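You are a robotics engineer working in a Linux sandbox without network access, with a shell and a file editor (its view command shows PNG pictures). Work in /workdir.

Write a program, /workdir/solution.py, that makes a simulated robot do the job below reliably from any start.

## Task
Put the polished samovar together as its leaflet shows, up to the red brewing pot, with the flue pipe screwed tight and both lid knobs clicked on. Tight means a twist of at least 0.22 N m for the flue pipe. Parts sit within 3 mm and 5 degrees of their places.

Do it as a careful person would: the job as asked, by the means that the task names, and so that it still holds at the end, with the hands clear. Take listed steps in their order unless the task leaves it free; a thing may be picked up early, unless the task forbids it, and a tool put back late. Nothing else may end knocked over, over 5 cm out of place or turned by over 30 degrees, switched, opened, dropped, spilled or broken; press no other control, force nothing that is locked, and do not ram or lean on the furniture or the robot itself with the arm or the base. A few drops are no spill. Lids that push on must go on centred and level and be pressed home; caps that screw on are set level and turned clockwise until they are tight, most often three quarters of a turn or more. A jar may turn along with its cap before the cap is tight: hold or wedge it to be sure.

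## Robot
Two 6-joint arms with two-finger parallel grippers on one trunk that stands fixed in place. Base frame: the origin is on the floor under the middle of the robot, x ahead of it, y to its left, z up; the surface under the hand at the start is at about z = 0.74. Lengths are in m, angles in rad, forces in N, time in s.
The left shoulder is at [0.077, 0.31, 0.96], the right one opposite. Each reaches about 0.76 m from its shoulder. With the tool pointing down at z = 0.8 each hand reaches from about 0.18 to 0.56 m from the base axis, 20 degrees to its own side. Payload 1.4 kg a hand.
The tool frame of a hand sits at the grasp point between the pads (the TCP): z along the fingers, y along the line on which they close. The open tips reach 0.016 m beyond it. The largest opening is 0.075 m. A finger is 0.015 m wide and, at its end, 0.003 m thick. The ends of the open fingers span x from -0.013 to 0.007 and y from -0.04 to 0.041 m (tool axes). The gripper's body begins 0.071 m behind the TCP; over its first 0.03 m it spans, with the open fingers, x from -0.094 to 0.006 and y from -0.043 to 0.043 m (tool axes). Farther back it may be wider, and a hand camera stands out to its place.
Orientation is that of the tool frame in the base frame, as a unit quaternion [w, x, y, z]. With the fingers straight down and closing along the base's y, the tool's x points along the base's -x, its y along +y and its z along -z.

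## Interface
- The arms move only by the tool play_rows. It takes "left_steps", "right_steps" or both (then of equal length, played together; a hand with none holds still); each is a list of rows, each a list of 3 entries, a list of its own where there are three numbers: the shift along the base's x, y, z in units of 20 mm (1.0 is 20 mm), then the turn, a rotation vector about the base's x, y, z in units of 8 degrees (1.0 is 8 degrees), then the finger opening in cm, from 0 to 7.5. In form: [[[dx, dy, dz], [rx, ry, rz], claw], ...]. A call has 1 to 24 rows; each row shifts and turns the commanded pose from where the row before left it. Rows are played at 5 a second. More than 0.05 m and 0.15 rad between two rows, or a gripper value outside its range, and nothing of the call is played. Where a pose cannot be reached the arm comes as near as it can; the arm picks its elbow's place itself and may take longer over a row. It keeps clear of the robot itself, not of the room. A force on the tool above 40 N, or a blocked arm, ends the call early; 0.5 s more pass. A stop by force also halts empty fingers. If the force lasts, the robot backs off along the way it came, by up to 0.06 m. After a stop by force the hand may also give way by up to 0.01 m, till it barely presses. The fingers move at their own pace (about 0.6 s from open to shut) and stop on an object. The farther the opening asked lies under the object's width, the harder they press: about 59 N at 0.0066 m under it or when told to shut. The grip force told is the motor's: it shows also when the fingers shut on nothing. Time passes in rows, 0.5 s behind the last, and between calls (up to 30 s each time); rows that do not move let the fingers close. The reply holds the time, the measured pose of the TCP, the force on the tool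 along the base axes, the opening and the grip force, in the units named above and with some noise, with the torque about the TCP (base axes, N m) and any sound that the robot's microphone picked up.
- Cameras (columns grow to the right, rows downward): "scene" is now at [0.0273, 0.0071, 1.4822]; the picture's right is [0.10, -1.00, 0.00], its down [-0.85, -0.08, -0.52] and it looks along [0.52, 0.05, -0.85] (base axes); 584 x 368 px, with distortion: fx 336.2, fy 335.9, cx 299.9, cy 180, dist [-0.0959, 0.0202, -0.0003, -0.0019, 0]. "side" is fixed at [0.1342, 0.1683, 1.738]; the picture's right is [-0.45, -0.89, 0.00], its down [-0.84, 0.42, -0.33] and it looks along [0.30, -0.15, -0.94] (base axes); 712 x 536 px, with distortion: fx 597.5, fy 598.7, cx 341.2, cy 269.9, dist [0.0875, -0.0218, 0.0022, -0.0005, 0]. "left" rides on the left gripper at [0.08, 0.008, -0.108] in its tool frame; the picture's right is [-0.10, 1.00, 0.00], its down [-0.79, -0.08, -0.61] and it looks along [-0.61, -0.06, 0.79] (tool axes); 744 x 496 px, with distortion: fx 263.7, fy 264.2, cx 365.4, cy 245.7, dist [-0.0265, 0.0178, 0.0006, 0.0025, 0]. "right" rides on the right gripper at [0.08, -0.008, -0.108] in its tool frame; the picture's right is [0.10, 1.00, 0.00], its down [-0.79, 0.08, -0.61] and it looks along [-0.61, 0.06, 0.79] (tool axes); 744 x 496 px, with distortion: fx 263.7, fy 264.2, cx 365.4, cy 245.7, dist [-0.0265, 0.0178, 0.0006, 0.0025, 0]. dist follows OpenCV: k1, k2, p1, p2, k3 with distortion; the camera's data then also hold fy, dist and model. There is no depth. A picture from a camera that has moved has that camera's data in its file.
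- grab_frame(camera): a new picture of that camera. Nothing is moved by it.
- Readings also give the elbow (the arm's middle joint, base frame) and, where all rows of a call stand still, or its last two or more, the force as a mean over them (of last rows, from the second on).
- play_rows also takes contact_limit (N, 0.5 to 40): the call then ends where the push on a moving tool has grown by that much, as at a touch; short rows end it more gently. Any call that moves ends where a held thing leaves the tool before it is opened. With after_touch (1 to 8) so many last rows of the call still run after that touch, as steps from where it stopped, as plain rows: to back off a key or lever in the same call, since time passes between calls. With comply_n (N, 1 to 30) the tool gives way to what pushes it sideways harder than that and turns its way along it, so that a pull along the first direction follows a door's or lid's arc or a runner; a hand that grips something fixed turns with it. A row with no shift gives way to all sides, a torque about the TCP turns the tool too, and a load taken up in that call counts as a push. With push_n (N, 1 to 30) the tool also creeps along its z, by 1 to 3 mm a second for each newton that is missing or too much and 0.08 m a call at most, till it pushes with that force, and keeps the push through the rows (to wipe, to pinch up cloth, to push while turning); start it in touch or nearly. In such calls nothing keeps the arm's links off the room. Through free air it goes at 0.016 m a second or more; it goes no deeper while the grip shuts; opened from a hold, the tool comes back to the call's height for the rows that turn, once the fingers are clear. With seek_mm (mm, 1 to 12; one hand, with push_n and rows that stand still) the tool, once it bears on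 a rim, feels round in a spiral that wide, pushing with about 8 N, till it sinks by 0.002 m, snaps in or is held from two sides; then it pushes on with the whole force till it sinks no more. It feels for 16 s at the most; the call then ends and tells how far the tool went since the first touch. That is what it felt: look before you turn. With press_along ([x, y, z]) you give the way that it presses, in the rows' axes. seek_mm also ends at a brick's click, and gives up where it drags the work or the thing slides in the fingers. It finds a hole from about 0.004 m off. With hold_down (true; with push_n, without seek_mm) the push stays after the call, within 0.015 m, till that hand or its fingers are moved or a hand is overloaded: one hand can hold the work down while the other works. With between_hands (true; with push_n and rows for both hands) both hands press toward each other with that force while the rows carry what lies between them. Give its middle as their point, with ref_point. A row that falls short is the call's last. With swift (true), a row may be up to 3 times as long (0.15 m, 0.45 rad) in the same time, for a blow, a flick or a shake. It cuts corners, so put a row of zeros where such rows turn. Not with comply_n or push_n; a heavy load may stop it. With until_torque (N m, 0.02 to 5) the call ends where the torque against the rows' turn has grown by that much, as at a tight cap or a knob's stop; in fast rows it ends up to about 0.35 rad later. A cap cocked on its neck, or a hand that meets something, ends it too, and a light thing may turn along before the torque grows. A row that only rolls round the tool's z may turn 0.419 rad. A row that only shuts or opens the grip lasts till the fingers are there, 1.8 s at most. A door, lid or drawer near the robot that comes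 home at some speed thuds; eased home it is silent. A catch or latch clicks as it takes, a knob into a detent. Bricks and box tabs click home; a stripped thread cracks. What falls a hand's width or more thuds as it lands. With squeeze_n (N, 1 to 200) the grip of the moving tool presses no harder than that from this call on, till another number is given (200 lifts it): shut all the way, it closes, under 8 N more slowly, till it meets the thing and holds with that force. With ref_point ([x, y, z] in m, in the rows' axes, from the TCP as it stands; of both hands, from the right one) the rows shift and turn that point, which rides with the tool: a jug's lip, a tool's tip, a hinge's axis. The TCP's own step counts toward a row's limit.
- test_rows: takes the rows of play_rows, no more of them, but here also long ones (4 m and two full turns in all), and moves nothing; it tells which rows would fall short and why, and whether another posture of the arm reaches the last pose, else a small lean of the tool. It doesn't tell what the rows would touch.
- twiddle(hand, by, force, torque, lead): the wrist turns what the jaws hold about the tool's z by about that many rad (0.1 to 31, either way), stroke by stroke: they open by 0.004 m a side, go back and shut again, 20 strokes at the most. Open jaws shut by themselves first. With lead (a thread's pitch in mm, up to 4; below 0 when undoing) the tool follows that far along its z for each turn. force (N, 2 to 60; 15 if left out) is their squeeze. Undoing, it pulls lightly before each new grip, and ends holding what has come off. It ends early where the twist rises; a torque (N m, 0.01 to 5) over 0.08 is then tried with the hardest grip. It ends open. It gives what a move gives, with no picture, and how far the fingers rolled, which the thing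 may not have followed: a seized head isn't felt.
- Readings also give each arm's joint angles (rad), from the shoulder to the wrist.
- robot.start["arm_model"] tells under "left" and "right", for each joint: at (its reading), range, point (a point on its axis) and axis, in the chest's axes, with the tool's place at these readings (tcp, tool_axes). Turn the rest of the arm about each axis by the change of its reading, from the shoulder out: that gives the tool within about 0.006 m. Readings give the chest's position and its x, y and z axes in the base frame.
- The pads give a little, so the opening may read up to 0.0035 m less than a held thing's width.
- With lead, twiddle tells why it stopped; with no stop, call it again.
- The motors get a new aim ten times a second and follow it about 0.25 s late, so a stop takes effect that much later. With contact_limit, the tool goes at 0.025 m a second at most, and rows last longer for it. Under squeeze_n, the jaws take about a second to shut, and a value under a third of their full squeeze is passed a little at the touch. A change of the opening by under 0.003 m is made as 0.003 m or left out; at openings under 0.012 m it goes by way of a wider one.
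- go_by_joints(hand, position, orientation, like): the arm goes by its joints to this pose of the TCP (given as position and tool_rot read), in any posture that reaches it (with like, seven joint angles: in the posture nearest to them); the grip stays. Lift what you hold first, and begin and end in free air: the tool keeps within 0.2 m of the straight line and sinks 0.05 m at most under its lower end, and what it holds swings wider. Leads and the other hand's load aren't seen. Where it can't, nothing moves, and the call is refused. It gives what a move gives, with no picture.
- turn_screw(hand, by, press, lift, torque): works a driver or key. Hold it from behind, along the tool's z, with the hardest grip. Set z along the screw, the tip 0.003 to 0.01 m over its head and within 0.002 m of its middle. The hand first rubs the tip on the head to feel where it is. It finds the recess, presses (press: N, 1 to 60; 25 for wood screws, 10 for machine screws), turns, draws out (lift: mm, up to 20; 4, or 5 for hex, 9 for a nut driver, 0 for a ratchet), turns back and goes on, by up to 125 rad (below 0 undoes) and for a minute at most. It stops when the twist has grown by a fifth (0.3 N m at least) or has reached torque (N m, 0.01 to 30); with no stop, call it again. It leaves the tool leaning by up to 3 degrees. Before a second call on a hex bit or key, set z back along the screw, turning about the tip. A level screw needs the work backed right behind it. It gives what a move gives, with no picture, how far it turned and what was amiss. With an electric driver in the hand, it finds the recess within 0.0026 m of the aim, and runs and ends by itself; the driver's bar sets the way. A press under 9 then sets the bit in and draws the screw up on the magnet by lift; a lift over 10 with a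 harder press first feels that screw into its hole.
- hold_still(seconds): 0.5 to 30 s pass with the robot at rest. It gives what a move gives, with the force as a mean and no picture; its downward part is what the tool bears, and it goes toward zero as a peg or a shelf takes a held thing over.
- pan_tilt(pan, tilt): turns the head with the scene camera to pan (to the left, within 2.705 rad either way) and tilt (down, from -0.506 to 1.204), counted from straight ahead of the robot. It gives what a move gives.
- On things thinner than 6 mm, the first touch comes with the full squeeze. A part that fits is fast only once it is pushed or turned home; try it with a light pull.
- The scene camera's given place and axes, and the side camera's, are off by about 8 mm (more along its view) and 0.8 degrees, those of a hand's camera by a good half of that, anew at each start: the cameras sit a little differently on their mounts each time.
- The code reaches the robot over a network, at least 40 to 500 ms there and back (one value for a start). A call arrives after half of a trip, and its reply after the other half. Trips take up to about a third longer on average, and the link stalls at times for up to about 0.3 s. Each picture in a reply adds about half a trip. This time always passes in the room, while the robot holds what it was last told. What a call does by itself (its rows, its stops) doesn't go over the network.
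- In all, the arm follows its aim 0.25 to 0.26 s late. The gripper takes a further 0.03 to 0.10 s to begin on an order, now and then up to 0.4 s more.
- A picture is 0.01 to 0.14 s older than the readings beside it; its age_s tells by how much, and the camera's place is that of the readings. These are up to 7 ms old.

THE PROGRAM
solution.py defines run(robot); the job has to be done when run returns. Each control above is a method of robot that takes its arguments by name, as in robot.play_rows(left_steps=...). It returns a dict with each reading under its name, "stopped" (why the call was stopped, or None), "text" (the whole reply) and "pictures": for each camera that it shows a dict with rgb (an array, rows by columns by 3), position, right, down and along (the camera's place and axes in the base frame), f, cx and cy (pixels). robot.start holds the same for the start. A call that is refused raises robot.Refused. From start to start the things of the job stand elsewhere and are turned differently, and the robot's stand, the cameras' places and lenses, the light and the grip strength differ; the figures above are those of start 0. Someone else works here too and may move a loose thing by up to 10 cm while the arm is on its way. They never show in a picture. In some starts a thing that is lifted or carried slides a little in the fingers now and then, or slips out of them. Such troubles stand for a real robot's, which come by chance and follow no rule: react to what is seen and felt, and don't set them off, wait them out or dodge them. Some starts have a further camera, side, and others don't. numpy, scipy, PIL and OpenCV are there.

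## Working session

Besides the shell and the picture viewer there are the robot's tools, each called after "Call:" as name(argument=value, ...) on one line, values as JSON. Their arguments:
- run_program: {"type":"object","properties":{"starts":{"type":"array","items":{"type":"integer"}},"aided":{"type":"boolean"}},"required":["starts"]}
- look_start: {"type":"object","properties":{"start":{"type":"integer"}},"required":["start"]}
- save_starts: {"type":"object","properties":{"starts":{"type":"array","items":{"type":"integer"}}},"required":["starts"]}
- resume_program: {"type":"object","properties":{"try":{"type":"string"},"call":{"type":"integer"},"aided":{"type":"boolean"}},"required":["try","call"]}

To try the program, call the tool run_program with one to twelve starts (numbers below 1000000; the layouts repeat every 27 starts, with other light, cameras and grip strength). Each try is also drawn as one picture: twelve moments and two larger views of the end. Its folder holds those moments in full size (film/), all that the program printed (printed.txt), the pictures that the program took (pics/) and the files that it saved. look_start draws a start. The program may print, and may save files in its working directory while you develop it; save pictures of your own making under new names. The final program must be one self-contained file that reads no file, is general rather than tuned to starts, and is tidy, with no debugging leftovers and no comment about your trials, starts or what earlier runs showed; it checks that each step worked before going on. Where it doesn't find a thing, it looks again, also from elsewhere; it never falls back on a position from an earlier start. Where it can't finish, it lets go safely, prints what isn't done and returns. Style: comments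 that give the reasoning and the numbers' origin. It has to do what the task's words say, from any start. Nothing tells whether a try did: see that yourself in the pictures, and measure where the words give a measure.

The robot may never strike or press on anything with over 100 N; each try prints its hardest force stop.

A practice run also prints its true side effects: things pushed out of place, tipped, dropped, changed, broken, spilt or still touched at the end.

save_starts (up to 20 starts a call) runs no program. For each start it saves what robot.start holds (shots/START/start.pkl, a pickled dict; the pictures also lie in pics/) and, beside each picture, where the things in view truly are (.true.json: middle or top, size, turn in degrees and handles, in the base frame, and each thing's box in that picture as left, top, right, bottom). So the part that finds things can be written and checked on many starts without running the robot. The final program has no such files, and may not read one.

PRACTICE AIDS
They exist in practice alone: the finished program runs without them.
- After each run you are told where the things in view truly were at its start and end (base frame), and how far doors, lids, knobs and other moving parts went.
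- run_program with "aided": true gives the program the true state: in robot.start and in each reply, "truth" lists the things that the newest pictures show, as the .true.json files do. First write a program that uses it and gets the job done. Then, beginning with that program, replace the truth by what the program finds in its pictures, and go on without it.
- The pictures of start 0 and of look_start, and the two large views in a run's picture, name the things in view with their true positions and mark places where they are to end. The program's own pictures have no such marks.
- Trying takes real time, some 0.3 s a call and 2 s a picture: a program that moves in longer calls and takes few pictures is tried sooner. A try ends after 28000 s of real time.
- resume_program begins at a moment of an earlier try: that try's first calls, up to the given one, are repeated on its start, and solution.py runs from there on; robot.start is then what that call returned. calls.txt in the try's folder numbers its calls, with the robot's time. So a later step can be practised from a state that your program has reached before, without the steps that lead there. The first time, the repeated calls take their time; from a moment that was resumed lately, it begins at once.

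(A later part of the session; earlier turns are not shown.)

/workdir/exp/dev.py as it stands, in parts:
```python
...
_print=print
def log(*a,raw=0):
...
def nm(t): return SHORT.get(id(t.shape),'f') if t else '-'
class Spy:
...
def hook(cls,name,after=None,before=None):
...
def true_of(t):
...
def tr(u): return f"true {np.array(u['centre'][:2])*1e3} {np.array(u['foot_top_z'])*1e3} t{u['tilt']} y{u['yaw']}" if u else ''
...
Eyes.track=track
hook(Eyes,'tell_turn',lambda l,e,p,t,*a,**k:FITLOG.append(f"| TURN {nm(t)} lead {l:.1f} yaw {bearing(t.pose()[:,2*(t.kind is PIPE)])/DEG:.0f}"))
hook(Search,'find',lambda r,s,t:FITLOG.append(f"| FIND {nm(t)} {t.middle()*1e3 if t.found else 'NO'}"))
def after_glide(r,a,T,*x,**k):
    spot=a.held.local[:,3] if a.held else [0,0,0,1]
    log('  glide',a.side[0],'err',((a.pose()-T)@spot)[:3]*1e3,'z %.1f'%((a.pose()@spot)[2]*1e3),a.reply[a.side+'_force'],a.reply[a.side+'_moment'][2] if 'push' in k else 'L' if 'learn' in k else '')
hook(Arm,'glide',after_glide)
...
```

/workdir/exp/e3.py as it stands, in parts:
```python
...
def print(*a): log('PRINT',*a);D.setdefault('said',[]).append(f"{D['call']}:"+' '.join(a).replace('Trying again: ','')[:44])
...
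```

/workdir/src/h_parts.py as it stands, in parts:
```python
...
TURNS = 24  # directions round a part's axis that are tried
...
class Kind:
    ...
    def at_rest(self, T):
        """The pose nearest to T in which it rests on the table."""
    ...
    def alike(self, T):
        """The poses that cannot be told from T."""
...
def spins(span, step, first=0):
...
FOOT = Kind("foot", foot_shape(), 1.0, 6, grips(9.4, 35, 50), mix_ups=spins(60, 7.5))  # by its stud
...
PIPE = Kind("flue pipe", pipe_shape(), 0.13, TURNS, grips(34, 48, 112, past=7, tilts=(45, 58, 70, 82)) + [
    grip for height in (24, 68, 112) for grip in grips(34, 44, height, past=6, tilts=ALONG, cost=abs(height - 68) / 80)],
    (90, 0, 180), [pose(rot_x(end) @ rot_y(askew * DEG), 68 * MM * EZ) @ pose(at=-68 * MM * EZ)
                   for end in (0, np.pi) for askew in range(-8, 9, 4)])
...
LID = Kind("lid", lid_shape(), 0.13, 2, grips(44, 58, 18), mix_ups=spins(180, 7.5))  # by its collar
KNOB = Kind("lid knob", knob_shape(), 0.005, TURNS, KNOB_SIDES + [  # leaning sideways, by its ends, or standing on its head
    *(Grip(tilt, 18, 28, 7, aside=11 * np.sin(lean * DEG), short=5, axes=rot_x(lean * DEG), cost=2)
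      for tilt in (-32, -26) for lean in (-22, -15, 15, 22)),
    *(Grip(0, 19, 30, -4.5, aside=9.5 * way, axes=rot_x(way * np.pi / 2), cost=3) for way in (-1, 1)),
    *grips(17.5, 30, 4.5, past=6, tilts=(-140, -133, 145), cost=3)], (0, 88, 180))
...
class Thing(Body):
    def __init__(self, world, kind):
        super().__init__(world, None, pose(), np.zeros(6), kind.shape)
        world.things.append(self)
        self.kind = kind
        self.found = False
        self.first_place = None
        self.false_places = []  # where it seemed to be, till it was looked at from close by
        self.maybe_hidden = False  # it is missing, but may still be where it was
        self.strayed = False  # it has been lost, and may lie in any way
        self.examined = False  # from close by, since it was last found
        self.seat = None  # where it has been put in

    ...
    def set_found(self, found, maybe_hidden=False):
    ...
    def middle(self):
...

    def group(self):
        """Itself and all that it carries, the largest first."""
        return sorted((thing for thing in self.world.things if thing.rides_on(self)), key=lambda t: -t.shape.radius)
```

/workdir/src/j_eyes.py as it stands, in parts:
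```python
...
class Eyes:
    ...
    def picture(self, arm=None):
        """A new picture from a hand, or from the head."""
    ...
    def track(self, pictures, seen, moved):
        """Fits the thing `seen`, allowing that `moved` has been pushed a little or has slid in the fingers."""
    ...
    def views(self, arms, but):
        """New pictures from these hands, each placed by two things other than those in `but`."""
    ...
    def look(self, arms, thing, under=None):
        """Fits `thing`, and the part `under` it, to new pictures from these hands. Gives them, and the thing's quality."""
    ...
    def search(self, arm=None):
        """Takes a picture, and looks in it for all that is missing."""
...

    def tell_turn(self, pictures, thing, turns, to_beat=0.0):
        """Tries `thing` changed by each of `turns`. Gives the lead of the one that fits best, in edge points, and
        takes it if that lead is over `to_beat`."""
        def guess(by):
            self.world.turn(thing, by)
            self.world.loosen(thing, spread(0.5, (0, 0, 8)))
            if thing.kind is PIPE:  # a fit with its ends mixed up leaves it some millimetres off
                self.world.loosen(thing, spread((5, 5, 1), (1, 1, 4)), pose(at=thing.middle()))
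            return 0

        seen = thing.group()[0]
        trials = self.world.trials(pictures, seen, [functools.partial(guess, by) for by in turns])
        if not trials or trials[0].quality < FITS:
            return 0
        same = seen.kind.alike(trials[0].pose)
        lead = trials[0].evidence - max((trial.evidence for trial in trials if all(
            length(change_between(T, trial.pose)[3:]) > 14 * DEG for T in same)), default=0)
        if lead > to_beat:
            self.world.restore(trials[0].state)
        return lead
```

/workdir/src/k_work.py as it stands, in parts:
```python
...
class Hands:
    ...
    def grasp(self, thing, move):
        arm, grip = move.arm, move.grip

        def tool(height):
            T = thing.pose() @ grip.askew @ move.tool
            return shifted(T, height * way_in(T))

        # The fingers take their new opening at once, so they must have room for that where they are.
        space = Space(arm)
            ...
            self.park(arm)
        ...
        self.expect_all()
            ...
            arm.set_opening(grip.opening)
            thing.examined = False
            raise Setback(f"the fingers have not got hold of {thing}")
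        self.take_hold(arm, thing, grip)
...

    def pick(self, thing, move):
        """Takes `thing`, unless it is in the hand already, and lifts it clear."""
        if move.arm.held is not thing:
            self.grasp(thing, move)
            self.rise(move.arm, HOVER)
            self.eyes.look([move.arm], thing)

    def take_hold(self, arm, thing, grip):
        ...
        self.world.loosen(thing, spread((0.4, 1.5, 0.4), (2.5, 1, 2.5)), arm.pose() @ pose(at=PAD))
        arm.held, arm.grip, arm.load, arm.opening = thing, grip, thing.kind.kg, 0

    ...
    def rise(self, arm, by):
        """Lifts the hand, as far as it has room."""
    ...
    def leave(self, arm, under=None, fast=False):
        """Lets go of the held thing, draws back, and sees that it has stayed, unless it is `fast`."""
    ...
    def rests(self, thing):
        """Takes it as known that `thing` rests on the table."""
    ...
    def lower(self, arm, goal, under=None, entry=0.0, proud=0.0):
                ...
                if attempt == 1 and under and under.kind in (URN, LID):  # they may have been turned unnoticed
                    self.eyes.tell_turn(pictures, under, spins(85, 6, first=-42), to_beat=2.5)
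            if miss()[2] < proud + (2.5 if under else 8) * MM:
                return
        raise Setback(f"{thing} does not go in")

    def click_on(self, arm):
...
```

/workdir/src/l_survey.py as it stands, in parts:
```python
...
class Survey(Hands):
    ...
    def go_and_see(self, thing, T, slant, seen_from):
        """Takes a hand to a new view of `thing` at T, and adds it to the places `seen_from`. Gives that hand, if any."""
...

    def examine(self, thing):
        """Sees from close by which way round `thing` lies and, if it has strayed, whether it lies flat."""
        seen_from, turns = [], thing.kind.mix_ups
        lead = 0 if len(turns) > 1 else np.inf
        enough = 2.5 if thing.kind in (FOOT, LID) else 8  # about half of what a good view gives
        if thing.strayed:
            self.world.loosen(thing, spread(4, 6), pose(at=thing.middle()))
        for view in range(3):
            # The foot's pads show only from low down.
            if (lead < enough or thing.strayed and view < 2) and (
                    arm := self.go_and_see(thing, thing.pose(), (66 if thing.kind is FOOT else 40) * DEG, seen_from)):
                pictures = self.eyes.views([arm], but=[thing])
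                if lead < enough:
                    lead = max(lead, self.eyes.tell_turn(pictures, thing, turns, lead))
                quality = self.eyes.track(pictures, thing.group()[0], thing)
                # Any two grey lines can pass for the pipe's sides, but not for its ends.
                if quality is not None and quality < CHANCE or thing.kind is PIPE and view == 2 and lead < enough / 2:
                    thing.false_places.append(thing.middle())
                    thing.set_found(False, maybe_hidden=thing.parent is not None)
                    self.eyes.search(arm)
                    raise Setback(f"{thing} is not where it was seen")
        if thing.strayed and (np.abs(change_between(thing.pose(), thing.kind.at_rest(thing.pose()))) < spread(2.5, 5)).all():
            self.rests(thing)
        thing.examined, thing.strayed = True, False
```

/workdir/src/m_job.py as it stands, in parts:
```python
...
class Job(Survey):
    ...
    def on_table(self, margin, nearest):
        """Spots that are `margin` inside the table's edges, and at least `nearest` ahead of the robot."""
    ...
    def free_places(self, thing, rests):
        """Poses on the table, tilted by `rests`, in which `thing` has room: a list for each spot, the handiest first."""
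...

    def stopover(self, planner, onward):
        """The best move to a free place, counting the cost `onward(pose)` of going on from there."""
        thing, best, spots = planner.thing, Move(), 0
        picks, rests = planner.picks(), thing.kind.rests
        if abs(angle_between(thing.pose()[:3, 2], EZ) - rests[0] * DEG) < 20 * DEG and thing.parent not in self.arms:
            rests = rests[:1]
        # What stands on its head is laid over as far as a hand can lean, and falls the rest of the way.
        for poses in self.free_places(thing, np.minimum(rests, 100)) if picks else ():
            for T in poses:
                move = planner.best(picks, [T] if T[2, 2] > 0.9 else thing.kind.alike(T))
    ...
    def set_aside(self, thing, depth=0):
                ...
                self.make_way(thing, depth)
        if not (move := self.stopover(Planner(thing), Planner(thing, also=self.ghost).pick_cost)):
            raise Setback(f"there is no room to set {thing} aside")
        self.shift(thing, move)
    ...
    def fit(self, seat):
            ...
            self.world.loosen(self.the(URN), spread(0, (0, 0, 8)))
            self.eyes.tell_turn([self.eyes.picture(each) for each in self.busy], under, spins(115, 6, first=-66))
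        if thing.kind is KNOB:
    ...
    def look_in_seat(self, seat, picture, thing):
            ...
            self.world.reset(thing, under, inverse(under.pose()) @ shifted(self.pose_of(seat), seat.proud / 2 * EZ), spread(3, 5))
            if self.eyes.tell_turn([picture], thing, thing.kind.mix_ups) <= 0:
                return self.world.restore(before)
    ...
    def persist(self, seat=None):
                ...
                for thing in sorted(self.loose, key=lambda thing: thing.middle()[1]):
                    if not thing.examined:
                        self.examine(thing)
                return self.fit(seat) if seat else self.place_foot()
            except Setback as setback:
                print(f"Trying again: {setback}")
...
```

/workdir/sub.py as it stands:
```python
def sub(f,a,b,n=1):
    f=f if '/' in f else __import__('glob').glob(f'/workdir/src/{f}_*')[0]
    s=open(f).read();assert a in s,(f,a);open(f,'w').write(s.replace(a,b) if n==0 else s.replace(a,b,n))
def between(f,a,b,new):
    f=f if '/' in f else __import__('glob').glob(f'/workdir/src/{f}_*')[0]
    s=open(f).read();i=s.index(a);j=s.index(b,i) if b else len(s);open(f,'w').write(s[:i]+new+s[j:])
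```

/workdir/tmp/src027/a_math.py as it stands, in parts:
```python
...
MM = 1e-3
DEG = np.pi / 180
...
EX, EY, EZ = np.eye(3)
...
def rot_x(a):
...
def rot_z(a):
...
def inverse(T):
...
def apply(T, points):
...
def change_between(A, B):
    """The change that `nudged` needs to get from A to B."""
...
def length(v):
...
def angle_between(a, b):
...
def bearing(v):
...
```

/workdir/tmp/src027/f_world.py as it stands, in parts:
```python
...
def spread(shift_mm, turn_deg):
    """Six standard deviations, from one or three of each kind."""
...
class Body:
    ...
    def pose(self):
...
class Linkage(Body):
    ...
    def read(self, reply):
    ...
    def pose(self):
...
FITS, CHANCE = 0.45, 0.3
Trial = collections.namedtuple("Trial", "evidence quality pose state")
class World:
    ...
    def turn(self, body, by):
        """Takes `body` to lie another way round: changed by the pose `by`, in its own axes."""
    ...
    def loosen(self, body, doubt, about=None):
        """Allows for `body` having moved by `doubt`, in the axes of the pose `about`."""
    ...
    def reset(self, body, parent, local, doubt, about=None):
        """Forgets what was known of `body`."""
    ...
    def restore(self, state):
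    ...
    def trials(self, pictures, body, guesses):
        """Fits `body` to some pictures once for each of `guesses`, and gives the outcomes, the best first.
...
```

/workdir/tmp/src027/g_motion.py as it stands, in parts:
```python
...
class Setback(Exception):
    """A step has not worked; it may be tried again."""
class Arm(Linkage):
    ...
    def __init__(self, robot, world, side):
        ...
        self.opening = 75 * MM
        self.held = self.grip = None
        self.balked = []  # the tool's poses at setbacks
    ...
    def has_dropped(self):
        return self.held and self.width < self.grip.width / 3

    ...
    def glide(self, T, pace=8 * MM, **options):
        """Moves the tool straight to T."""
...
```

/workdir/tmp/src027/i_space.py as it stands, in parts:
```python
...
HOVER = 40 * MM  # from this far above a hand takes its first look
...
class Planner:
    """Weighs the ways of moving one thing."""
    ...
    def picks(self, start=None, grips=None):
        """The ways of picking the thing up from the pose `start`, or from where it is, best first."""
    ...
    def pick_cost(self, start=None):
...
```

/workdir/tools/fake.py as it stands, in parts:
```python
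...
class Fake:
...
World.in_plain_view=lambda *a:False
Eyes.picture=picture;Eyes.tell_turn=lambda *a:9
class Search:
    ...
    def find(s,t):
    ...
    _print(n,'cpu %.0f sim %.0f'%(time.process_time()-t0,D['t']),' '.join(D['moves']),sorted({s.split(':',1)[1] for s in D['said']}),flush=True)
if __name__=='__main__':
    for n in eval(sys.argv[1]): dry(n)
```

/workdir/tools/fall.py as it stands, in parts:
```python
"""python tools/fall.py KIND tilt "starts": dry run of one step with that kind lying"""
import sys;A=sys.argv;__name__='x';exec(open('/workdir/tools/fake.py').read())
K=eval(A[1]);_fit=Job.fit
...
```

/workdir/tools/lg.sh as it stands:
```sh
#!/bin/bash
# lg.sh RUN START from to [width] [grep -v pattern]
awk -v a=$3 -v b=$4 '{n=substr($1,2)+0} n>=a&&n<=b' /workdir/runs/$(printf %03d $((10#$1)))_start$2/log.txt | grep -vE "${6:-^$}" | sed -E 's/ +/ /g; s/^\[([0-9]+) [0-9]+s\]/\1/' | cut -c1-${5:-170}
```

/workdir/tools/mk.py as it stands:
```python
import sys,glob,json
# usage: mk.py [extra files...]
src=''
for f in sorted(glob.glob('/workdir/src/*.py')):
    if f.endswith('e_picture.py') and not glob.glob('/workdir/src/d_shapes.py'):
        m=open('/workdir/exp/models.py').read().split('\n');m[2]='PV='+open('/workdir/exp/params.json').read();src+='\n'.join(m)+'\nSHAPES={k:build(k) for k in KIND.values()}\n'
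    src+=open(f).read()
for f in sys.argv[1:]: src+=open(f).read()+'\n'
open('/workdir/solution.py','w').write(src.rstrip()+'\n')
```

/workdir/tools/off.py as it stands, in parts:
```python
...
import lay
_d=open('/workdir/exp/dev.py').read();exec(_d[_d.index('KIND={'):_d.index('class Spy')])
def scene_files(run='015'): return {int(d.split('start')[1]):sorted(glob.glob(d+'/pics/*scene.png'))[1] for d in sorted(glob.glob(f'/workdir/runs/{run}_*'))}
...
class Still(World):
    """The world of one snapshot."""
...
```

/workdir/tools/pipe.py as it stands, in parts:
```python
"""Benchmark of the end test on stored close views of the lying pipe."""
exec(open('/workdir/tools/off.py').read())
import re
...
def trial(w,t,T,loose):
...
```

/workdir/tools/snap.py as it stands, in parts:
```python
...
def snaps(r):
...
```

```bash
cd /workdir && export OMP_NUM_THREADS=1; for s in 35 41 42 49 43 46 23 48; do echo "== $s"; awk '/knob has slipped/{n=5} n>0&&/FIND knob|\| knob q|MOVE knob/{print;n--}' runs/027_start$s/log.txt | sed -E 's/ +/ /g; s/^\[([0-9]+) [0-9]+s\]/\1/; s/look ([lrs]+)[^|]*\|/\1/' | cut -c1-125; done
```

```text
== 35
509 s FIND knob NO
511 l FIND knob [434.9 59.5 749.3]
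513 l knob q73 d2.4,5.3 [434.6 61.6 760.1] t174.7 true [434. 56.] [740. 759.] t180 y-9.0
517 r knob q76 d0.3,0.6 [434.8 61.5 759.9] t175.2 true [434. 56.] [740. 759.] t180 y-9.0
517 MOVE knob left cost 10.5 tilt 145 w 18 from [435. 60.8] to [385.3 291.9 750.9]
609 s FIND knob [546.2 145.3 749.3]
611 l knob q60 d3.7,6.7 [543.1 146.5 757.2] t173.3 true [544. 139.] [737. 761.] t90 y164.0
613 l knob q74 d0.3,3.2 [543.4 146.4 757.1] t174.4 true [544. 139.] [737. 761.] t90 y164.0
613 MOVE knob left cost 10.6 tilt 133 w 18 from [543. 145.5] to [388.1 224.7 750.9]
618 l knob q52 d0.1,0.5 [543.2 146.2 757. ] t175.1 true [544. 139.] [737. 761.] t90 y164.0
== 41
72 s FIND knob [241. 30. 748.5]
74 r knob q77 d2.6,2.1 [237.5 41.2 748.1] t90.0 true [244. 31.] [738. 760.] t90 y22.0
77 l knob q73 d1.5,1.9 [237.7 40.1 748.9] t88.5 true [244. 31.] [738. 760.] t90 y22.0
209 MOVE knob left cost 5.4 tilt 105 w 18 from [241.8 31.9] to [311.8 -55.3 748.2]
217 l knob q71 d0.1,0.4 [238.1 40.5 748.3] t88.0 true [244. 31.] [738. 760.] t90 y22.0
267 s FIND knob [561.4 85.1 749.5]
270 l knob q57 d1.8,5.0 [563.1 84.5 739.7] t5.0 true [563. 86.] [740. 758.] t90 y-124.0
275 r knob q49 d3.0,0.7 [562.5 81.4 739.7] t5.6 true [563. 86.] [740. 758.] t90 y-124.0
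== 42
600 s FIND knob [405.7 204.8 748.5]
602 l knob q63 d3.7,11.8 [407.4 192.1 747.6] t80.7 true [404. 200.] [740. 759.] t0 y-21.0
604 l knob q69 d1.8,1.1 [407.4 193.4 748.9] t80.3 true [404. 200.] [740. 759.] t0 y-21.0
604 MOVE knob left cost 2.9 tilt 52 w 18 from [405.6 202.6] to [376.1 61.3 906.5]
609 l knob q43 d0.0,0.0 [408. 193.7 749. ] t80.8 true [404. 200.] [740. 759.] t0 y-21.0
== 49
88 s FIND knob [390.2 50.4 749.5]
91 l knob q78 d1.0,1.6 [391. 50.4 739.2] t1.6 true [391. 51.] [740. 759.] t0 y4.0
95 r knob q81 d0.3,0.8 [391.3 50.3 739.1] t1.2 true [391. 51.] [740. 759.] t0 y4.0
95 MOVE knob right cost 1.4 tilt 24 w 18 from [391.2 50.1] to [ 385. -250. 740.]
100 r knob q81 d0.1,0.2 [391. 50.1 739.9] t0.0 true [391. 51.] [740. 759.] t0 y4.0
609 s FIND knob NO
611 l FIND knob [326.7 113.4 748.6]
613 l knob q56 d1.3,4.5 [321.7 120.7 747.1] t90.2 true [325. 117.] [740. 759.] t0 y133.0
615 l knob q47 d3.5,2.9 [323. 123.9 747.3] t89.3 true [325. 117.] [740. 759.] t0 y133.0
== 43
641 s FIND knob [546.7 61. 748.5]
643 l knob q63 d1.3,11.7 [545.5 50.7 747.6] t85.2 true [542. 62.] [739. 758.] t90 y162.0
647 r knob q74 d1.6,1.7 [544.9 51.8 748.5] t85.5 true [542. 62.] [739. 758.] t90 y162.0
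647 MOVE knob left cost 13.7 tilt 90 w 19 from [547.4 60.9] to [388.2 224.7 748.2]
656 l knob q71 d0.1,0.4 [545.3 52.5 748.2] t88.0 true [542. 62.] [739. 758.] t90 y162.0
== 46
789 s FIND knob [371.4 169.9 748.5]
792 l knob q60 d4.8,24.4 [365.8 160.3 745.8] t77.2 true [368. 161.] [736. 761.] t90 y166.0
794 l knob q69 d4.8,16.2 [370.1 158.2 746.9] t80.3 true [368. 161.] [736. 761.] t90 y166.0
794 MOVE knob left cost 5.0 tilt 55 w 18 from [372.3 167.3] to [312.8 66.2 906.3]
799 l knob q75 d0.3,1.1 [369.7 160.5 748.2] t81.8 true [368. 161.] [736. 761.] t90 y166.0
862 s FIND knob [589.1 65.1 748.5]
865 r knob q79 d4.8,17.9 [596.6 72.1 748.6] t91.1 true [582. 54.] [739. 759.] t90 y-55.0
870 l knob q70 d2.1,1.1 [595.5 70.7 749.5] t91.3 true [582. 54.] [739. 759.] t90 y-55.0
870 MOVE knob right cost 4.3 tilt 43 w 18 from [587.6 65.3] to [374.6 3.8 906.3]
880 r knob q80 d0.2,0.3 [595.8 70.8 748.5] t88.0 true [582. 54.] [739. 759.] t90 y-55.0
== 23
630 s FIND knob [547.6 176.2 749.3]
632 l knob q81 d1.4,4.4 [546.4 175.6 758.5] t175.6 true [551. 172.] [740. 759.] t180 y36.0
636 r knob q79 d0.5,1.1 [546.3 175.8 758.9] t176.6 true [551. 172.] [740. 759.] t180 y36.0
636 MOVE knob left cost 10.1 tilt 133 w 18 from [546.8 175.5] to [354.7 273.1 750.9]
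642 l knob q76 d0.4,0.5 [547.3 175.7 758.8] t179.9 true [551. 172.] [740. 759.] t180 y36.0
== 48
95 s FIND knob [385.4 5.3 749.5]
97 r knob q81 d1.4,1.0 [386.8 5.6 739.6] t1.0 true [385. 9.] [740. 759.] t0 y-173.0
100 l knob q80 d0.3,0.2 [386.9 5.6 739.4] t0.8 true [385. 9.] [740. 759.] t0 y-173.0
100 MOVE knob left cost 1.4 tilt 12 w 18 from [386.8 5.7] to [345. 160. 740.]
105 l knob q81 d0.1,0.2 [386.7 5.7 739.9] t0.0 true [385. 9.] [740. 759.] t0 y-173.0
```

```bash
cd /workdir && export OMP_NUM_THREADS=1; cat > tools/knob.py <<'E'
"""Orientation hypotheses for fallen knobs on stored close views."""
exec(open('/workdir/tools/off.py').read())
import re
for d in sorted(glob.glob('/workdir/runs/027_start*')):
    r=d.split('/')[-1].replace('_start','.');S=snaps(r);L=open(d+'/log.txt').read().split('\n');n=0;tot=0
    for l in L:
        if 'FIND knob [' in l and int(l[1:].split()[0])>50: n=2;tot=0
        m=re.search(r'\| knob q(\d+) d\S+ \[([^\]]*)\].*true .* t(\d+)',l)
        if n and m:
            n-=1;c=int(l[1:].split()[0]);w=Still(S[c]);p=np.array(m[2].split(),float)/1e3
            t=min((t for t in w.things if t.kind is KNOB),key=lambda t:length(t.pose()[:3,3]-p));xy=t.middle()[:2]
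            H=[KNOB.on_table(pose(rot_z(y*DEG)@rot_x(rest*DEG)),*xy) for rest,y in[(0,0),(180,0)]+[(88,y) for y in range(0,360,20)]]
            def g(T): w.reset(t,None,T,spread((3,3,1),(2,2,8)),pose(at=apply(T,KNOB.shape.centre)));return 0
            R=[(w.trials([w.pic],t,[functools.partial(g,T)]) or [Trial(0,0,T,0)])[0] for T in H];e=np.array([x.evidence for x in R]);q=np.array([x.quality for x in R]);tot=tot+np.array([e,100*q]);out=''
            for v in e,tot[0],100*q,tot[1]:
                b=v.argmax();lead=v[b]-max(x for x,T in zip(v,H) if angle_between(T[:3,2],H[b][:3,2])>45*DEG);out+=f' | {b:2d} {v[b]:.0f} L{lead:4.1f}'
            print(r,c,'true t',m[3].rjust(3),out)
E
python tools/knob.py
```

```text
027.23 632 true t 180  |  1 44 L 0.6 |  1 44 L 0.6 |  1 80 L 1.5 |  1 80 L 1.5
027.23 636 true t 180  |  1 43 L 4.7 |  1 87 L23.0 |  1 80 L 8.7 |  1 160 L30.8
027.35 513 true t 180  |  1 34 L 0.6 |  1 34 L 0.6 |  1 69 L 1.0 |  1 69 L 1.0
027.35 517 true t 180  |  1 33 L 3.4 |  1 67 L 9.5 |  1 77 L 4.1 |  1 147 L13.1
027.35 611 true t  90  | 10 45 L16.3 | 10 45 L16.3 | 10 77 L12.3 | 10 77 L12.3
027.35 613 true t  90  |  9 44 L 1.5 | 10 88 L21.8 | 10 79 L 0.9 | 10 156 L20.4
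027.41 74 true t  90  |  3 40 L14.9 |  3 40 L14.9 |  4 77 L20.8 |  4 77 L20.8
027.41 77 true t  90  |  3 37 L10.1 |  3 77 L30.6 |  3 73 L12.9 |  4 149 L35.0
027.41 270 true t  90  | 14 43 L19.4 | 14 43 L19.4 | 14 79 L21.3 | 14 79 L21.3
027.41 275 true t  90  | 14 43 L13.7 | 14 86 L34.4 | 14 79 L14.8 | 14 158 L37.1
027.42 602 true t   0  |  0 41 L 5.9 |  0 41 L 5.9 |  0 77 L 4.2 |  0 77 L 4.2
027.42 604 true t   0  |  0 38 L 3.5 |  0 79 L24.5 |  0 83 L 4.2 |  0 160 L30.3
027.43 643 true t  90  | 10 32 L12.2 | 10 32 L12.2 | 10 66 L15.5 | 10 66 L15.5
027.43 647 true t  90  | 10 39 L 6.6 | 10 71 L25.5 | 10 75 L 7.4 | 10 141 L31.6
027.46 792 true t  90  | 11 43 L18.5 | 11 43 L18.5 | 10 76 L21.5 | 10 76 L21.5
027.46 794 true t  90  | 10 44 L17.2 | 10 86 L37.9 | 10 77 L18.0 | 10 153 L39.5
027.46 865 true t  90  | 17 44 L13.3 | 17 44 L13.3 | 17 79 L14.4 | 17 79 L14.4
027.46 870 true t  90  | 17 42 L14.8 | 17 86 L28.1 | 17 72 L13.3 | 17 152 L27.8
027.48 97 true t   0  |  0 46 L 8.9 |  0 46 L 8.9 |  0 80 L 7.7 |  0 80 L 7.7
027.48 100 true t   0  |  0 42 L 4.1 |  0 88 L28.5 |  0 81 L 2.6 |  0 161 L29.0
027.49 91 true t   0  |  0 43 L 5.3 |  0 43 L 5.3 |  0 77 L 4.8 |  0 77 L 4.8
027.49 95 true t   0  |  0 47 L 6.8 |  0 90 L26.2 |  0 81 L 4.3 |  0 158 L25.7
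027.49 613 true t   0  |  0 27 L 1.3 |  0 27 L 1.3 |  0 60 L 0.9 |  0 60 L 0.9
027.49 615 true t   0  |  0 26 L 2.3 |  0 53 L 8.7 |  0 67 L 4.0 |  0 127 L 9.6
```

```bash
cd /workdir; bash tools/lg.sh 27 35 872 910 200 "way" | tail -32; bash tools/lg.sh 27 42 520 535 170 "way"
```

```text
886 glide l err [ 0.6 -2.4 5.7] z 925.5 [2.4, 0.2, 2.8] L
887 glide l err [ 0.5 -2.5 5.5] z 925.3 [4.1, 0.6, 3.6] L
888 glide l err [-0.1 -2.2 5.4] z 925.1 [-2.7, 1.8, 2.4] L
889 glide l err [ 0.2 -2.2 5.4] z 925.1 [2.8, 0.0, 4.6] L
890 glide l err [-0.1 -2.2 5.1] z 924.8 [1.0, 1.1, 3.7] L
891 glide l err [-0.3 -2.2 4.9] z 924.7 [-3.8, 1.8, 2.1] L
892 glide l err [ 0.8 -2.8 5.6] z 925.3 [4.3, 0.0, 5.2] L
892 PRINT Trying again: the left hand does not get to its place
895 glide l err [ 0.2 0.4 -4.3] z 971.6 [-5.0, 1.3, -2.4] 
896 look s urn64 pipe67 lid75 foot82 hold75 pot68 key70 hand68 hand77 crow68 cap81 knob80
896 PRINT Trying again: no hand can take the lid knob to its place
898 look s urn65 pipe67 lid75 foot82 hold75 pot69 key69 hand68 hand76 crow68 cap81 knob80
898 PRINT Trying again: no hand can take the lid knob to its place
900 look s urn64 pipe66 lid75 foot82 hold75 pot68 key70 hand68 hand75 crow68 cap81 knob80
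900 PRINT Trying again: no hand can take the lid knob to its place
902 look s urn65 pipe67 lid74 foot82 hold75 pot69 key67 hand68 hand76 crow68 cap81 knob80
902 PRINT Trying again: no hand can take the lid knob to its place
902 PRINT Giving up: too many setbacks. Not fitted: the brewing pot, the crown, the brewing pot lid, the lid knob.
908 END ring [0. 0. 0.] yaw 0 tilt 0
908 END urn [0.4 0.3 0. ] yaw 0 tilt 0
908 END pipe [0. 0. 0.] yaw 0 tilt 0
908 END key [ 1.7 -0. 0. ] yaw 2 tilt 0
908 END handle [-0.6 2.2 0. ] yaw 0 tilt 15
908 END handle [-0.6 0.7 0. ] yaw 0 tilt 15
908 END lid [0. 0. 0.] yaw -2 tilt 0
908 END knob [ 2.1 -0.5 57. ] yaw 0 tilt 91
908 END knob [-0.6 1.8 0. ] yaw 0 tilt 0
908 END crown [ 88.9 -168.2 -179. ] yaw 0 tilt 0
908 END pot [ 173.1 -276.4 -201. ] yaw -150 tilt 0
908 END cap [ 271.4 -167.8 -252. ] yaw 0 tilt 0
908 END foot [0. 0. 0.] yaw -1 tilt 0
908 VERDICT CHECK knob:57.0mm,0d,t91 crown:261.2mm,0d,t0 pot:383.1mm,-150d,t0 cap:406.6mm,0d,t0 ['500:the lid knob has slipped out', '600:the lid knob has slipped out', '750:the lid knob does not go i
521 look lr urn72 hand73 urn75 pot69 | pipe q60 d0.0,0.0 [345.3 30.3 798.3] t0.0 true [344. 26.] [798. 934.] t0 y123.0 | lid q72 d0.1,0.1 [344.1 26.7 945.3] t0.4 true [34
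522 glide l err [ 0.4 0.6 -0.3] z 930.0 [1.7, -3.3, -0.4] L
523 glide l err [ 0.8 -0.2 1. ] z 931.3 [0.9, -1.3, -1.0] L
524 glide l err [-0.2 -0.8 -1.8] z 928.5 [2.3, -1.3, 0.1] L
525 glide l err [-1.1 0.9 -1.3] z 929.0 [-0.5, 0.8, -3.1] L
526 glide l err [-1.1 0.8 -1.4] z 928.9 [-2.9, 2.5, -4.1] L
527 glide l err [ 1.1 -1.5 1.7] z 932.1 [-1.3, 1.2, -2.5] L
528 glide l err [-2.3 2.5 -3.8] z 926.5 [-3.2, 3.3, -2.9] L
529 glide l err [ 1. -2.7 2.2] z 932.5 [2.1, -1.5, -1.8] L
529 PRINT Trying again: the left hand does not get to its place
532 glide l err [-0.4 0.6 -2.5] z 990.9 [-4.5, 4.8, -5.5] 
533 look s urn75 foot83 hold81 pot73 key70 hand77 crow73 cap81 knob83
533 MOVE lid left cost 2.7 tilt 24 w 44 from [345.8 28.8] to [345.2 30.3 893.3]
534 VIEW lid right d 0.26 el 24 apart [51] cpu 0.4
```

```bash
cd /workdir && export OMP_NUM_THREADS=1 && cp -r src tmp/src028 && python - <<'E'
from sub import *
S='/workdir/src/j_a_search.py';Y='/workdir/src/j_eyes.py'
between(Y,'    def tell_turn(',None,'''
class Poll:
    """Tells which way round a thing lies. Each of `turns`, a change of its pose, is tried in each
    view, and the evidence adds up. `lead` is by how many edge points the best is ahead."""

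    def __init__(self, thing, turns):
        self.thing, self.world, self.turns = thing, thing.world, np.array(turns)
        self.votes, self.lead = np.zeros(len(turns)), 0.0

    def guess(self, by):
        self.world.turn(self.thing, by)
        if self.thing.kind.fold < TURNS:
            self.world.loosen(self.thing, spread(0.5, (0, 0, 8)))
        elif len(self.turns) > 1:  # a fit with its ends mixed up has left it some millimetres off
            self.world.loosen(self.thing, spread((4.5, 4.5, 1), (1.5, 1.5, 5)), pose(at=self.thing.middle()))
        return 0

    def count(self, pictures, to_beat=0.0):
        """Whether the thing fits these pictures in some way. Takes the best way, if its lead is over `to_beat`."""
        seen = self.thing.group()[0]
        trials = [trial for by in self.turns for trial in self.world.trials(pictures, seen, [lambda: self.guess(by)])]
        if len(trials) < len(self.turns) or max(trial.quality for trial in trials) < FITS:
            return False
        self.votes += [trial.evidence for trial in trials]
        best = self.votes.argmax()
        same, near = seen.kind.alike(trials[best].pose), (14 if seen.kind.fold < TURNS else 45) * DEG
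        rivals = [all(length(change_between(T, trial.pose)[3:]) > near for T in same) for trial in trials]
        self.lead = self.votes[best] - self.votes[rivals].max(initial=0)
        if self.lead > to_beat and trials[best].quality > FITS:
            self.world.restore(trials[best].state)
            self.turns = inverse(self.turns[best]) @ self.turns
        return True


''')
between('l','    def examine(self, thing):',None,'''    def examine(self, thing):
        """Sees from close by that `thing` is there, which way round it lies and, if it has strayed, whether it lies flat."""
        poll, seen_from = Poll(thing, thing.mix_ups()), []
        enough = 2.5 if thing.kind in (FOOT, LID) else 8  # about half the lead that a good view gives
        slant = (66 if thing.kind is FOOT else 40) * DEG  # the foot's pads show only from low down
        if thing.strayed:
            self.world.loosen(thing, spread(4, 6), pose(at=thing.middle()))
        for view in range(4):
            if (poll.lead < enough or thing.strayed and view < 2) and (
                    arm := self.go_and_see(thing, thing.pose(), slant, seen_from)):
                pictures = self.eyes.views([arm], but=[thing])
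                quality = FITS if poll.count(pictures) else self.eyes.track(pictures, thing, thing)
                # Any two grey lines can pass for the pipe's sides, but they give neither of its ends a lead.
                unproven = view == 3 and poll.lead <= (enough / 2 if thing.kind is PIPE else 0)
                if unproven or quality is not None and quality < CHANCE:
                    thing.false_places.append(thing.middle())
                    thing.set_found(False, maybe_hidden=thing.parent is not None)
                    self.eyes.search(arm)
                    raise Setback(f"{thing} is not where it was seen")
        if thing.strayed and (np.abs(change_between(thing.pose(), thing.kind.at_rest(thing.pose()))) < spread(2.5, 5)).all():
            self.rests(thing)
        thing.examined, thing.strayed = True, False


''')
sub('h','''    def group(self):''','''    def mix_ups(self):
        if self.kind is KNOB and self.strayed and not self.parent:  # from afar it looks the same however it has fallen
            lies = [pose(), pose(rot_x(np.pi)), *(spins(360, 20) @ pose(rot_x(KNOB.rests[1] * DEG)))]
            return [inverse(self.pose()) @ KNOB.on_table(T, *self.middle()[:2]) for T in lies]
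        return self.kind.mix_ups

    def call_in_doubt(self):
        self.examined, self.strayed = False, True

    def group(self):''')
sub('k','''                    self.eyes.tell_turn(pictures, under, spins(85, 6, first=-42), to_beat=2.5)''','''                    Poll(under, spins(85, 6, first=-42)).count(pictures, to_beat=2.5)''')
sub('k','''                return
        raise Setback(f"{thing} does not go in")''','''                return
        thing.call_in_doubt()
        raise Setback(f"{thing} does not go in")''')
sub('k','''            thing.examined = False
''','''            thing.call_in_doubt()
''')
sub('k','''        if move.arm.held is not thing:
            self.grasp(thing, move)
            self.rise(move.arm, HOVER)
            self.eyes.look([move.arm], thing)
''','''        arm, under = move.arm, thing.parent
        if arm.held is thing:
            return
        self.grasp(thing, move)
        low = arm.pose()
        self.rise(arm, HOVER)
        _, quality = self.eyes.look([arm], thing)
        # If it looks wrong again and again, that is rather a matter of the light.
        if quality is not None and quality < FITS - 0.06 * thing.put_back:
            thing.put_back += 1
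            thing.call_in_doubt()
            arm.glide(low, pace=4 * MM)
            self.leave(arm, under)
            raise Setback(f"{thing} has shifted in the fingers")
''')
sub('h','''        self.seat = None  # where''','''        self.put_back = 0  # how often, as it did not look right in the hand
        self.seat = None  # where''')
sub('k','''arm.held, arm.grip, arm.load, arm.opening = thing, grip, thing.kind.kg, 0''','''arm.held, arm.grip, arm.load, arm.opening, arm.gripped_width = thing, grip, thing.kind.kg, 0, arm.width''')
sub('g','''        self.held = self.grip = None''','''        self.held = self.grip = self.gripped_width = None''')
sub('g','''        return self.held and self.width < self.grip.width / 3''','''        """The fingers may have caught it again by its tip, but that hold would not last."""
        return self.held and self.width < 0.8 * self.gripped_width - 1.2 * MM''')
sub('m','''            self.eyes.tell_turn([self.eyes.picture(each) for each in self.busy], under, spins(115, 6, first=-66))''','''            Poll(under, spins(115, 6, first=-66)).count([self.eyes.picture(each) for each in self.busy])''')
sub('m','''if self.eyes.tell_turn([picture], thing, thing.kind.mix_ups) <= 0:''','''if not Poll(thing, thing.mix_ups()).count([picture]):''')
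sub('m','''                    if not thing.examined:
''','''                    if not thing.examined:
                        if thing.parent in self.arms:
                            self.set_aside(thing)
''')
sub('m','''        # What stands on its head is laid over as far as a hand can lean, and falls the rest of the way.
        for poses in self.free_places(thing, np.minimum(rests, 100)) if picks else ():
''','''        # What stands on its head is laid over as far as a hand can lean, and falls the rest of the way.
        for poses in self.free_places(thing, [tilt] if as_it_is else np.minimum(rests, 100)) if picks else ():
''')
sub('m','''        picks, rests = planner.picks(), thing.kind.rests
        if abs(angle_between(thing.pose()[:3, 2], EZ) - rests[0] * DEG) < 20 * DEG and''','''        picks, rests, tilt = planner.picks(), thing.kind.rests, angle_between(thing.pose()[:3, 2], EZ) / DEG
        if abs(tilt - rests[0]) < 20 and''')
sub('m','''    def stopover(self, planner, onward):''','''    def stopover(self, planner, onward, as_it_is=False):''')
sub('m','''        if not (move := self.stopover(Planner(thing), Planner(thing, also=self.ghost).pick_cost)):
''','''        move = (self.stopover(Planner(thing), Planner(thing, also=self.ghost).pick_cost)
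                or self.stopover(Planner(thing), lambda T: 0, as_it_is=True))
        if not move:
''')
sub('/workdir/exp/dev.py','''hook(Eyes,'tell_turn',lambda l,e,p,t,*a,**k:FITLOG.append(f"| TURN {nm(t)} lead {l:.1f} yaw {bearing(t.pose()[:,2*(t.kind is PIPE)])/DEG:.0f}"))''','''hook(Poll,'count',lambda r,p,*a,**k:FITLOG.append(f"| TURN {nm(t:=p.thing)} {'' if r else 'NOFIT '}lead {p.lead:.1f} yaw {bearing(t.pose()[:,2*(t.kind.fold==TURNS)])/DEG:.0f} t{angle_between(t.pose()[:3,2],EZ)/DEG:.0f} {tr(true_of(t))}"))''')
sub('/workdir/tools/fake.py','Eyes.tell_turn=lambda *a:9',"Poll.count=lambda s,*a,**k:setattr(s,'lead',9) or True")
sub('/workdir/exp/dev.py',''''L' if 'learn' in k else '')''',''''L' if 'learn' in k else '','dw %.1f'%((a.width-a.gripped_width)*1e3) if a.held and abs(a.width-a.gripped_width)>.0005 else '')''')
E
python tools/mk.py exp/dev.py exp/e3.py; (python tools/fake.py "[0,3]" > tmp/f1.txt 2>&1 &  python tools/fake.py "[18,23]" > tmp/f2.txt 2>&1; wait); tail -n 6 tmp/f1.txt tmp/f2.txt | cut -c1-300; cat exp/e6.py
```

```text
==> tmp/f1.txt <==
0 cpu 23 sim 808 crown:l0 foot:l0 ring:l2 urn:l0 pipe:l4 pipe:l2 pipe:l1 handle:r4 handle:r4 key:r2 lid:r1 knob:l1 knob:l1 crown:l1 pot:l1 cap:r1 []
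3 cpu 23 sim 967 key:r0 foot:l0 ring:l1 crown:l0 urn:l0 pipe:l5 pipe:l2 pipe:l1 handle:l5 holder:l1 handle:l7 key:r4 lid:l1 knob:l1 knob:l1 crown:l0 pot:l4 cap:l4 []

==> tmp/f2.txt <==
18 cpu 29 sim 1049 lid:l0 pipe:l0 foot:l1 ring:l1 crown:r0 knob:l8 urn:l2 pipe:l3 pipe:l1 handle:r4 handle:r4 key:l2 key:l1 lid:l1 knob:l2 knob:l1 crown:l0 pot:r2 cap:r1 []
23 cpu 22 sim 929 crown:l0 foot:l0 ring:l1 lid:r0 urn:l1 pipe:l5 pipe:l2 pipe:l1 handle:r4 handle:r4 key:r3 lid:r1 knob:l3 knob:l1 crown:l0 pot:l1 cap:r5 []
# practice only: lets key and knobs fall once each from the first lift, to exercise the recovery
_pick=Hands.pick
def pick(h,t,m):
    _pick(h,t,m)
    if t.kind in (KEY,KNOB) and t not in D.setdefault('dropped',[]) and min(e-t.middle()[:2]@o for o,e in h.world.table_edges)>.09:
        D['dropped'].append(t);a=m.arm;log('FORCED DROP',nm(t))
        a.glide(a.pose()@pose(rot_x(.2)));a.held=None;a.set_opening(a.grip.opening);a.set_opening(a.grip.opening);a.held=t;a.set_opening(0)
Hands.pick=pick
```

```bash
cd /workdir && export OMP_NUM_THREADS=1 && python - <<'E'
from sub import *
sub('k','''arm.held, arm.grip, arm.load, arm.opening, arm.gripped_width = thing, grip, thing.kind.kg, 0, arm.width''','''arm.held, arm.grip, arm.load, arm.opening = thing, grip, thing.kind.kg, 0''')
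sub('g','''        self.held = self.grip = self.gripped_width = None''','''        self.held = self.grip = None''')
sub('g','''0.8 * self.gripped_width - 1.2 * MM''','''0.75 * self.grip.width - 2 * MM''')
sub('/workdir/exp/dev.py','''(a.width-a.gripped_width)*1e3) if a.held and abs(a.width-a.gripped_width)>.0005''','''(a.width-a.grip.width)*1e3) if a.held and abs(a.width-a.grip.width+.001)>.002''')
E
python tools/mk.py exp/dev.py exp/e3.py; cat tools/fall.py; cat > tools/cover.py <<'E'
"""Share of ways of lying, at each layout's own place, in which a fallen thing can be picked at all."""
import sys;A=sys.argv;sys.argv=['x']
exec(open('/workdir/tools/fake.py').read().split("if __name__")[0])
kind=globals()[A[1]];tilt=float(A[2]);out=[];tot=[]
for n in range(27):
    h=Job(Spy(Fake(n)));s=Search(h.world,None)
    for t in h.world.things:
        if not t.found: s.find(t)
    for t in [t for t in h.world.things if t.kind is kind]:
        P=Planner(t,but=h.loose);ok=[P.pick_cost(kind.on_table(pose(rot_z((y+7*n)*DEG)@rot_x(tilt*DEG)),*t.middle()[:2]))<99 for y in range(0,360,30)]
        tot+=ok
        if not all(ok): out.append(f'{n}:{sum(ok)}')
_print(A[1:],'%.2f'%np.mean(tot),' '.join(out))
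E
(python tools/cover.py KEY 100 & python tools/cover.py KNOB 88; wait); (python tools/cover.py KNOB 180 & python tools/cover.py PIPE 90; wait); python tools/cover.py KEY 0
```

```text
"""python tools/fall.py KIND tilt "starts": dry run of one step with that kind lying"""
import sys;A=sys.argv;__name__='x';exec(open('/workdir/tools/fake.py').read())
K=eval(A[1]);_fit=Job.fit
def fit(h,seat):
    if seat.kind is K and not D.get('fell'):
        D['fell']=1;D['moves']=[];D['t0']=time.process_time()
        t=min((t for t in h.loose if t.kind is K),key=lambda t:length(t.middle()-h.pose_of(seat)[:3,3]));yaw=np.random.uniform(0,360)
        h.world.reset(t,None,K.on_table(pose(rot_z(yaw*DEG)@rot_x(float(A[2])*DEG)),*t.middle()[:2]),spread(1,1));D['moves'].append('%.2f,%.2f yaw %.0f'%(*t.middle()[:2],yaw))
    elif not D.get('fell'):
        t=min((t for t in h.loose if t.kind is seat.kind),key=lambda t:length(t.middle()-h.pose_of(seat)[:3,3]))
        if seat.kind is URN: h.clear_round_site()
        for a in h.busy[::-1]+h.arms: h.park(a)
        u=h.the(seat.on);h.world.reset(t,u,inverse(u.pose())@h.pose_of(seat),spread(1,1));t.seat=seat;h.loose.remove(t);return
    if len(D['said'])>2: raise SystemExit
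    _fit(h,seat);D['moves'].append('DONE %.0fs'%(time.process_time()-D['t0']));raise SystemExit
Job.fit=fit
for n in eval(A[3]):
    D['fell']=0;np.random.seed(n)
    try: dry(n)
    except SystemExit: _print(n,*D['moves'],D['said'],flush=True)
['KEY', '100'] 0.76 2:4 9:10 11:3 12:8 13:4 14:4 17:8 18:5 19:6 21:3 23:10 25:7 26:7
['KNOB', '88'] 0.95 0:8 2:11 4:10 15:10 18:0 19:5 26:8
['KNOB', '180'] 0.98 18:0
['PIPE', '90'] 0.99 20:10
['KEY', '0'] 1.00 
```

```bash
cd /workdir && cat > tmp/x.py <<'E'
RESUME='/workdir/runs/028_start56/state_11pot.pkl'
Thing.put_back=0
E
python tools/mk.py exp/dev.py exp/e3.py tmp/x.py
```

```text
(no output)
```

Call:
resume_program(try="028_start56", call=680, aided=true)

```text
start 56: the program ran to its end; ended at 1149 s after 98 calls; force stops 0; side effects: none; picture: runs/029_start56/film.png
truly, at the start (base frame, m): samovar foot middle [0.458, 0.075, 0.776], turned -159.0 degrees; vent ring middle [0.616, 0.136, 0.752], turned 127.0 degrees; samovar urn middle [0.415, 0.338, 0.796], turned -75.0 degrees; tap key middle [0.666, 0.05, 0.767], turned 163.0 degrees; samovar handle middle [0.628, -0.144, 0.757], turned -97.0 degrees; samovar handle middle [0.62, -0.203, 0.757], turned -97.0 degrees; samovar lid middle [0.494, -0.148, 0.753], turned -92.0 degrees; samovar crown middle [0.311, -0.011, 0.754], turned -118.0 degrees; red brewing pot middle [0.344, -0.146, 0.769], turned -59.0 degrees; brewing pot lid middle [0.41, -0.255, 0.754], turned 90.0 degrees; flue pipe middle [0.626, 0.308, 0.757], turned -10.0 degrees; lid knob middle [0.606, 0.035, 0.749], turned -149.0 degrees; lid knob middle [0.336, 0.179, 0.749], turned -113.0 degrees; polishing holder middle [0.628, -0.143, 0.753], turned -97.0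 degrees
truly, at the end (base frame, m): samovar foot middle [0.348, 0.032, 0.776], turned -162.0 degrees; vent ring middle [0.348, 0.032, 0.782], turned 101.0 degrees; samovar urn middle [0.329, 0.01, 0.843], turned -42.0 degrees; tap key middle [0.29, -0.033, 0.841], turned 138.0 degrees; samovar handle middle [0.408, -0.022, 0.877], turned -42.0 degrees; samovar handle middle [0.288, 0.086, 0.877], turned -42.0 degrees; samovar lid middle [0.348, 0.032, 0.906], turned -41.0 degrees; samovar crown middle [0.347, 0.032, 0.933], turned -47.0 degrees; red brewing pot middle [0.347, 0.032, 0.97], turned -42.0 degrees; brewing pot lid middle [0.348, 0.032, 1.006], turned 168.0 degrees; flue pipe middle [0.348, 0.032, 0.866], turned -114.0 degrees; lid knob middle [0.381, 0.003, 0.916], turned -161.0 degrees; lid knob middle [0.315, 0.061, 0.916], turned -140.0 degrees; large gear middle [0.365, 0.705, 0.764], turned -90.0 degrees
OK 1.2 cpu 13 ['692:the brewing pot has slipped out']
```

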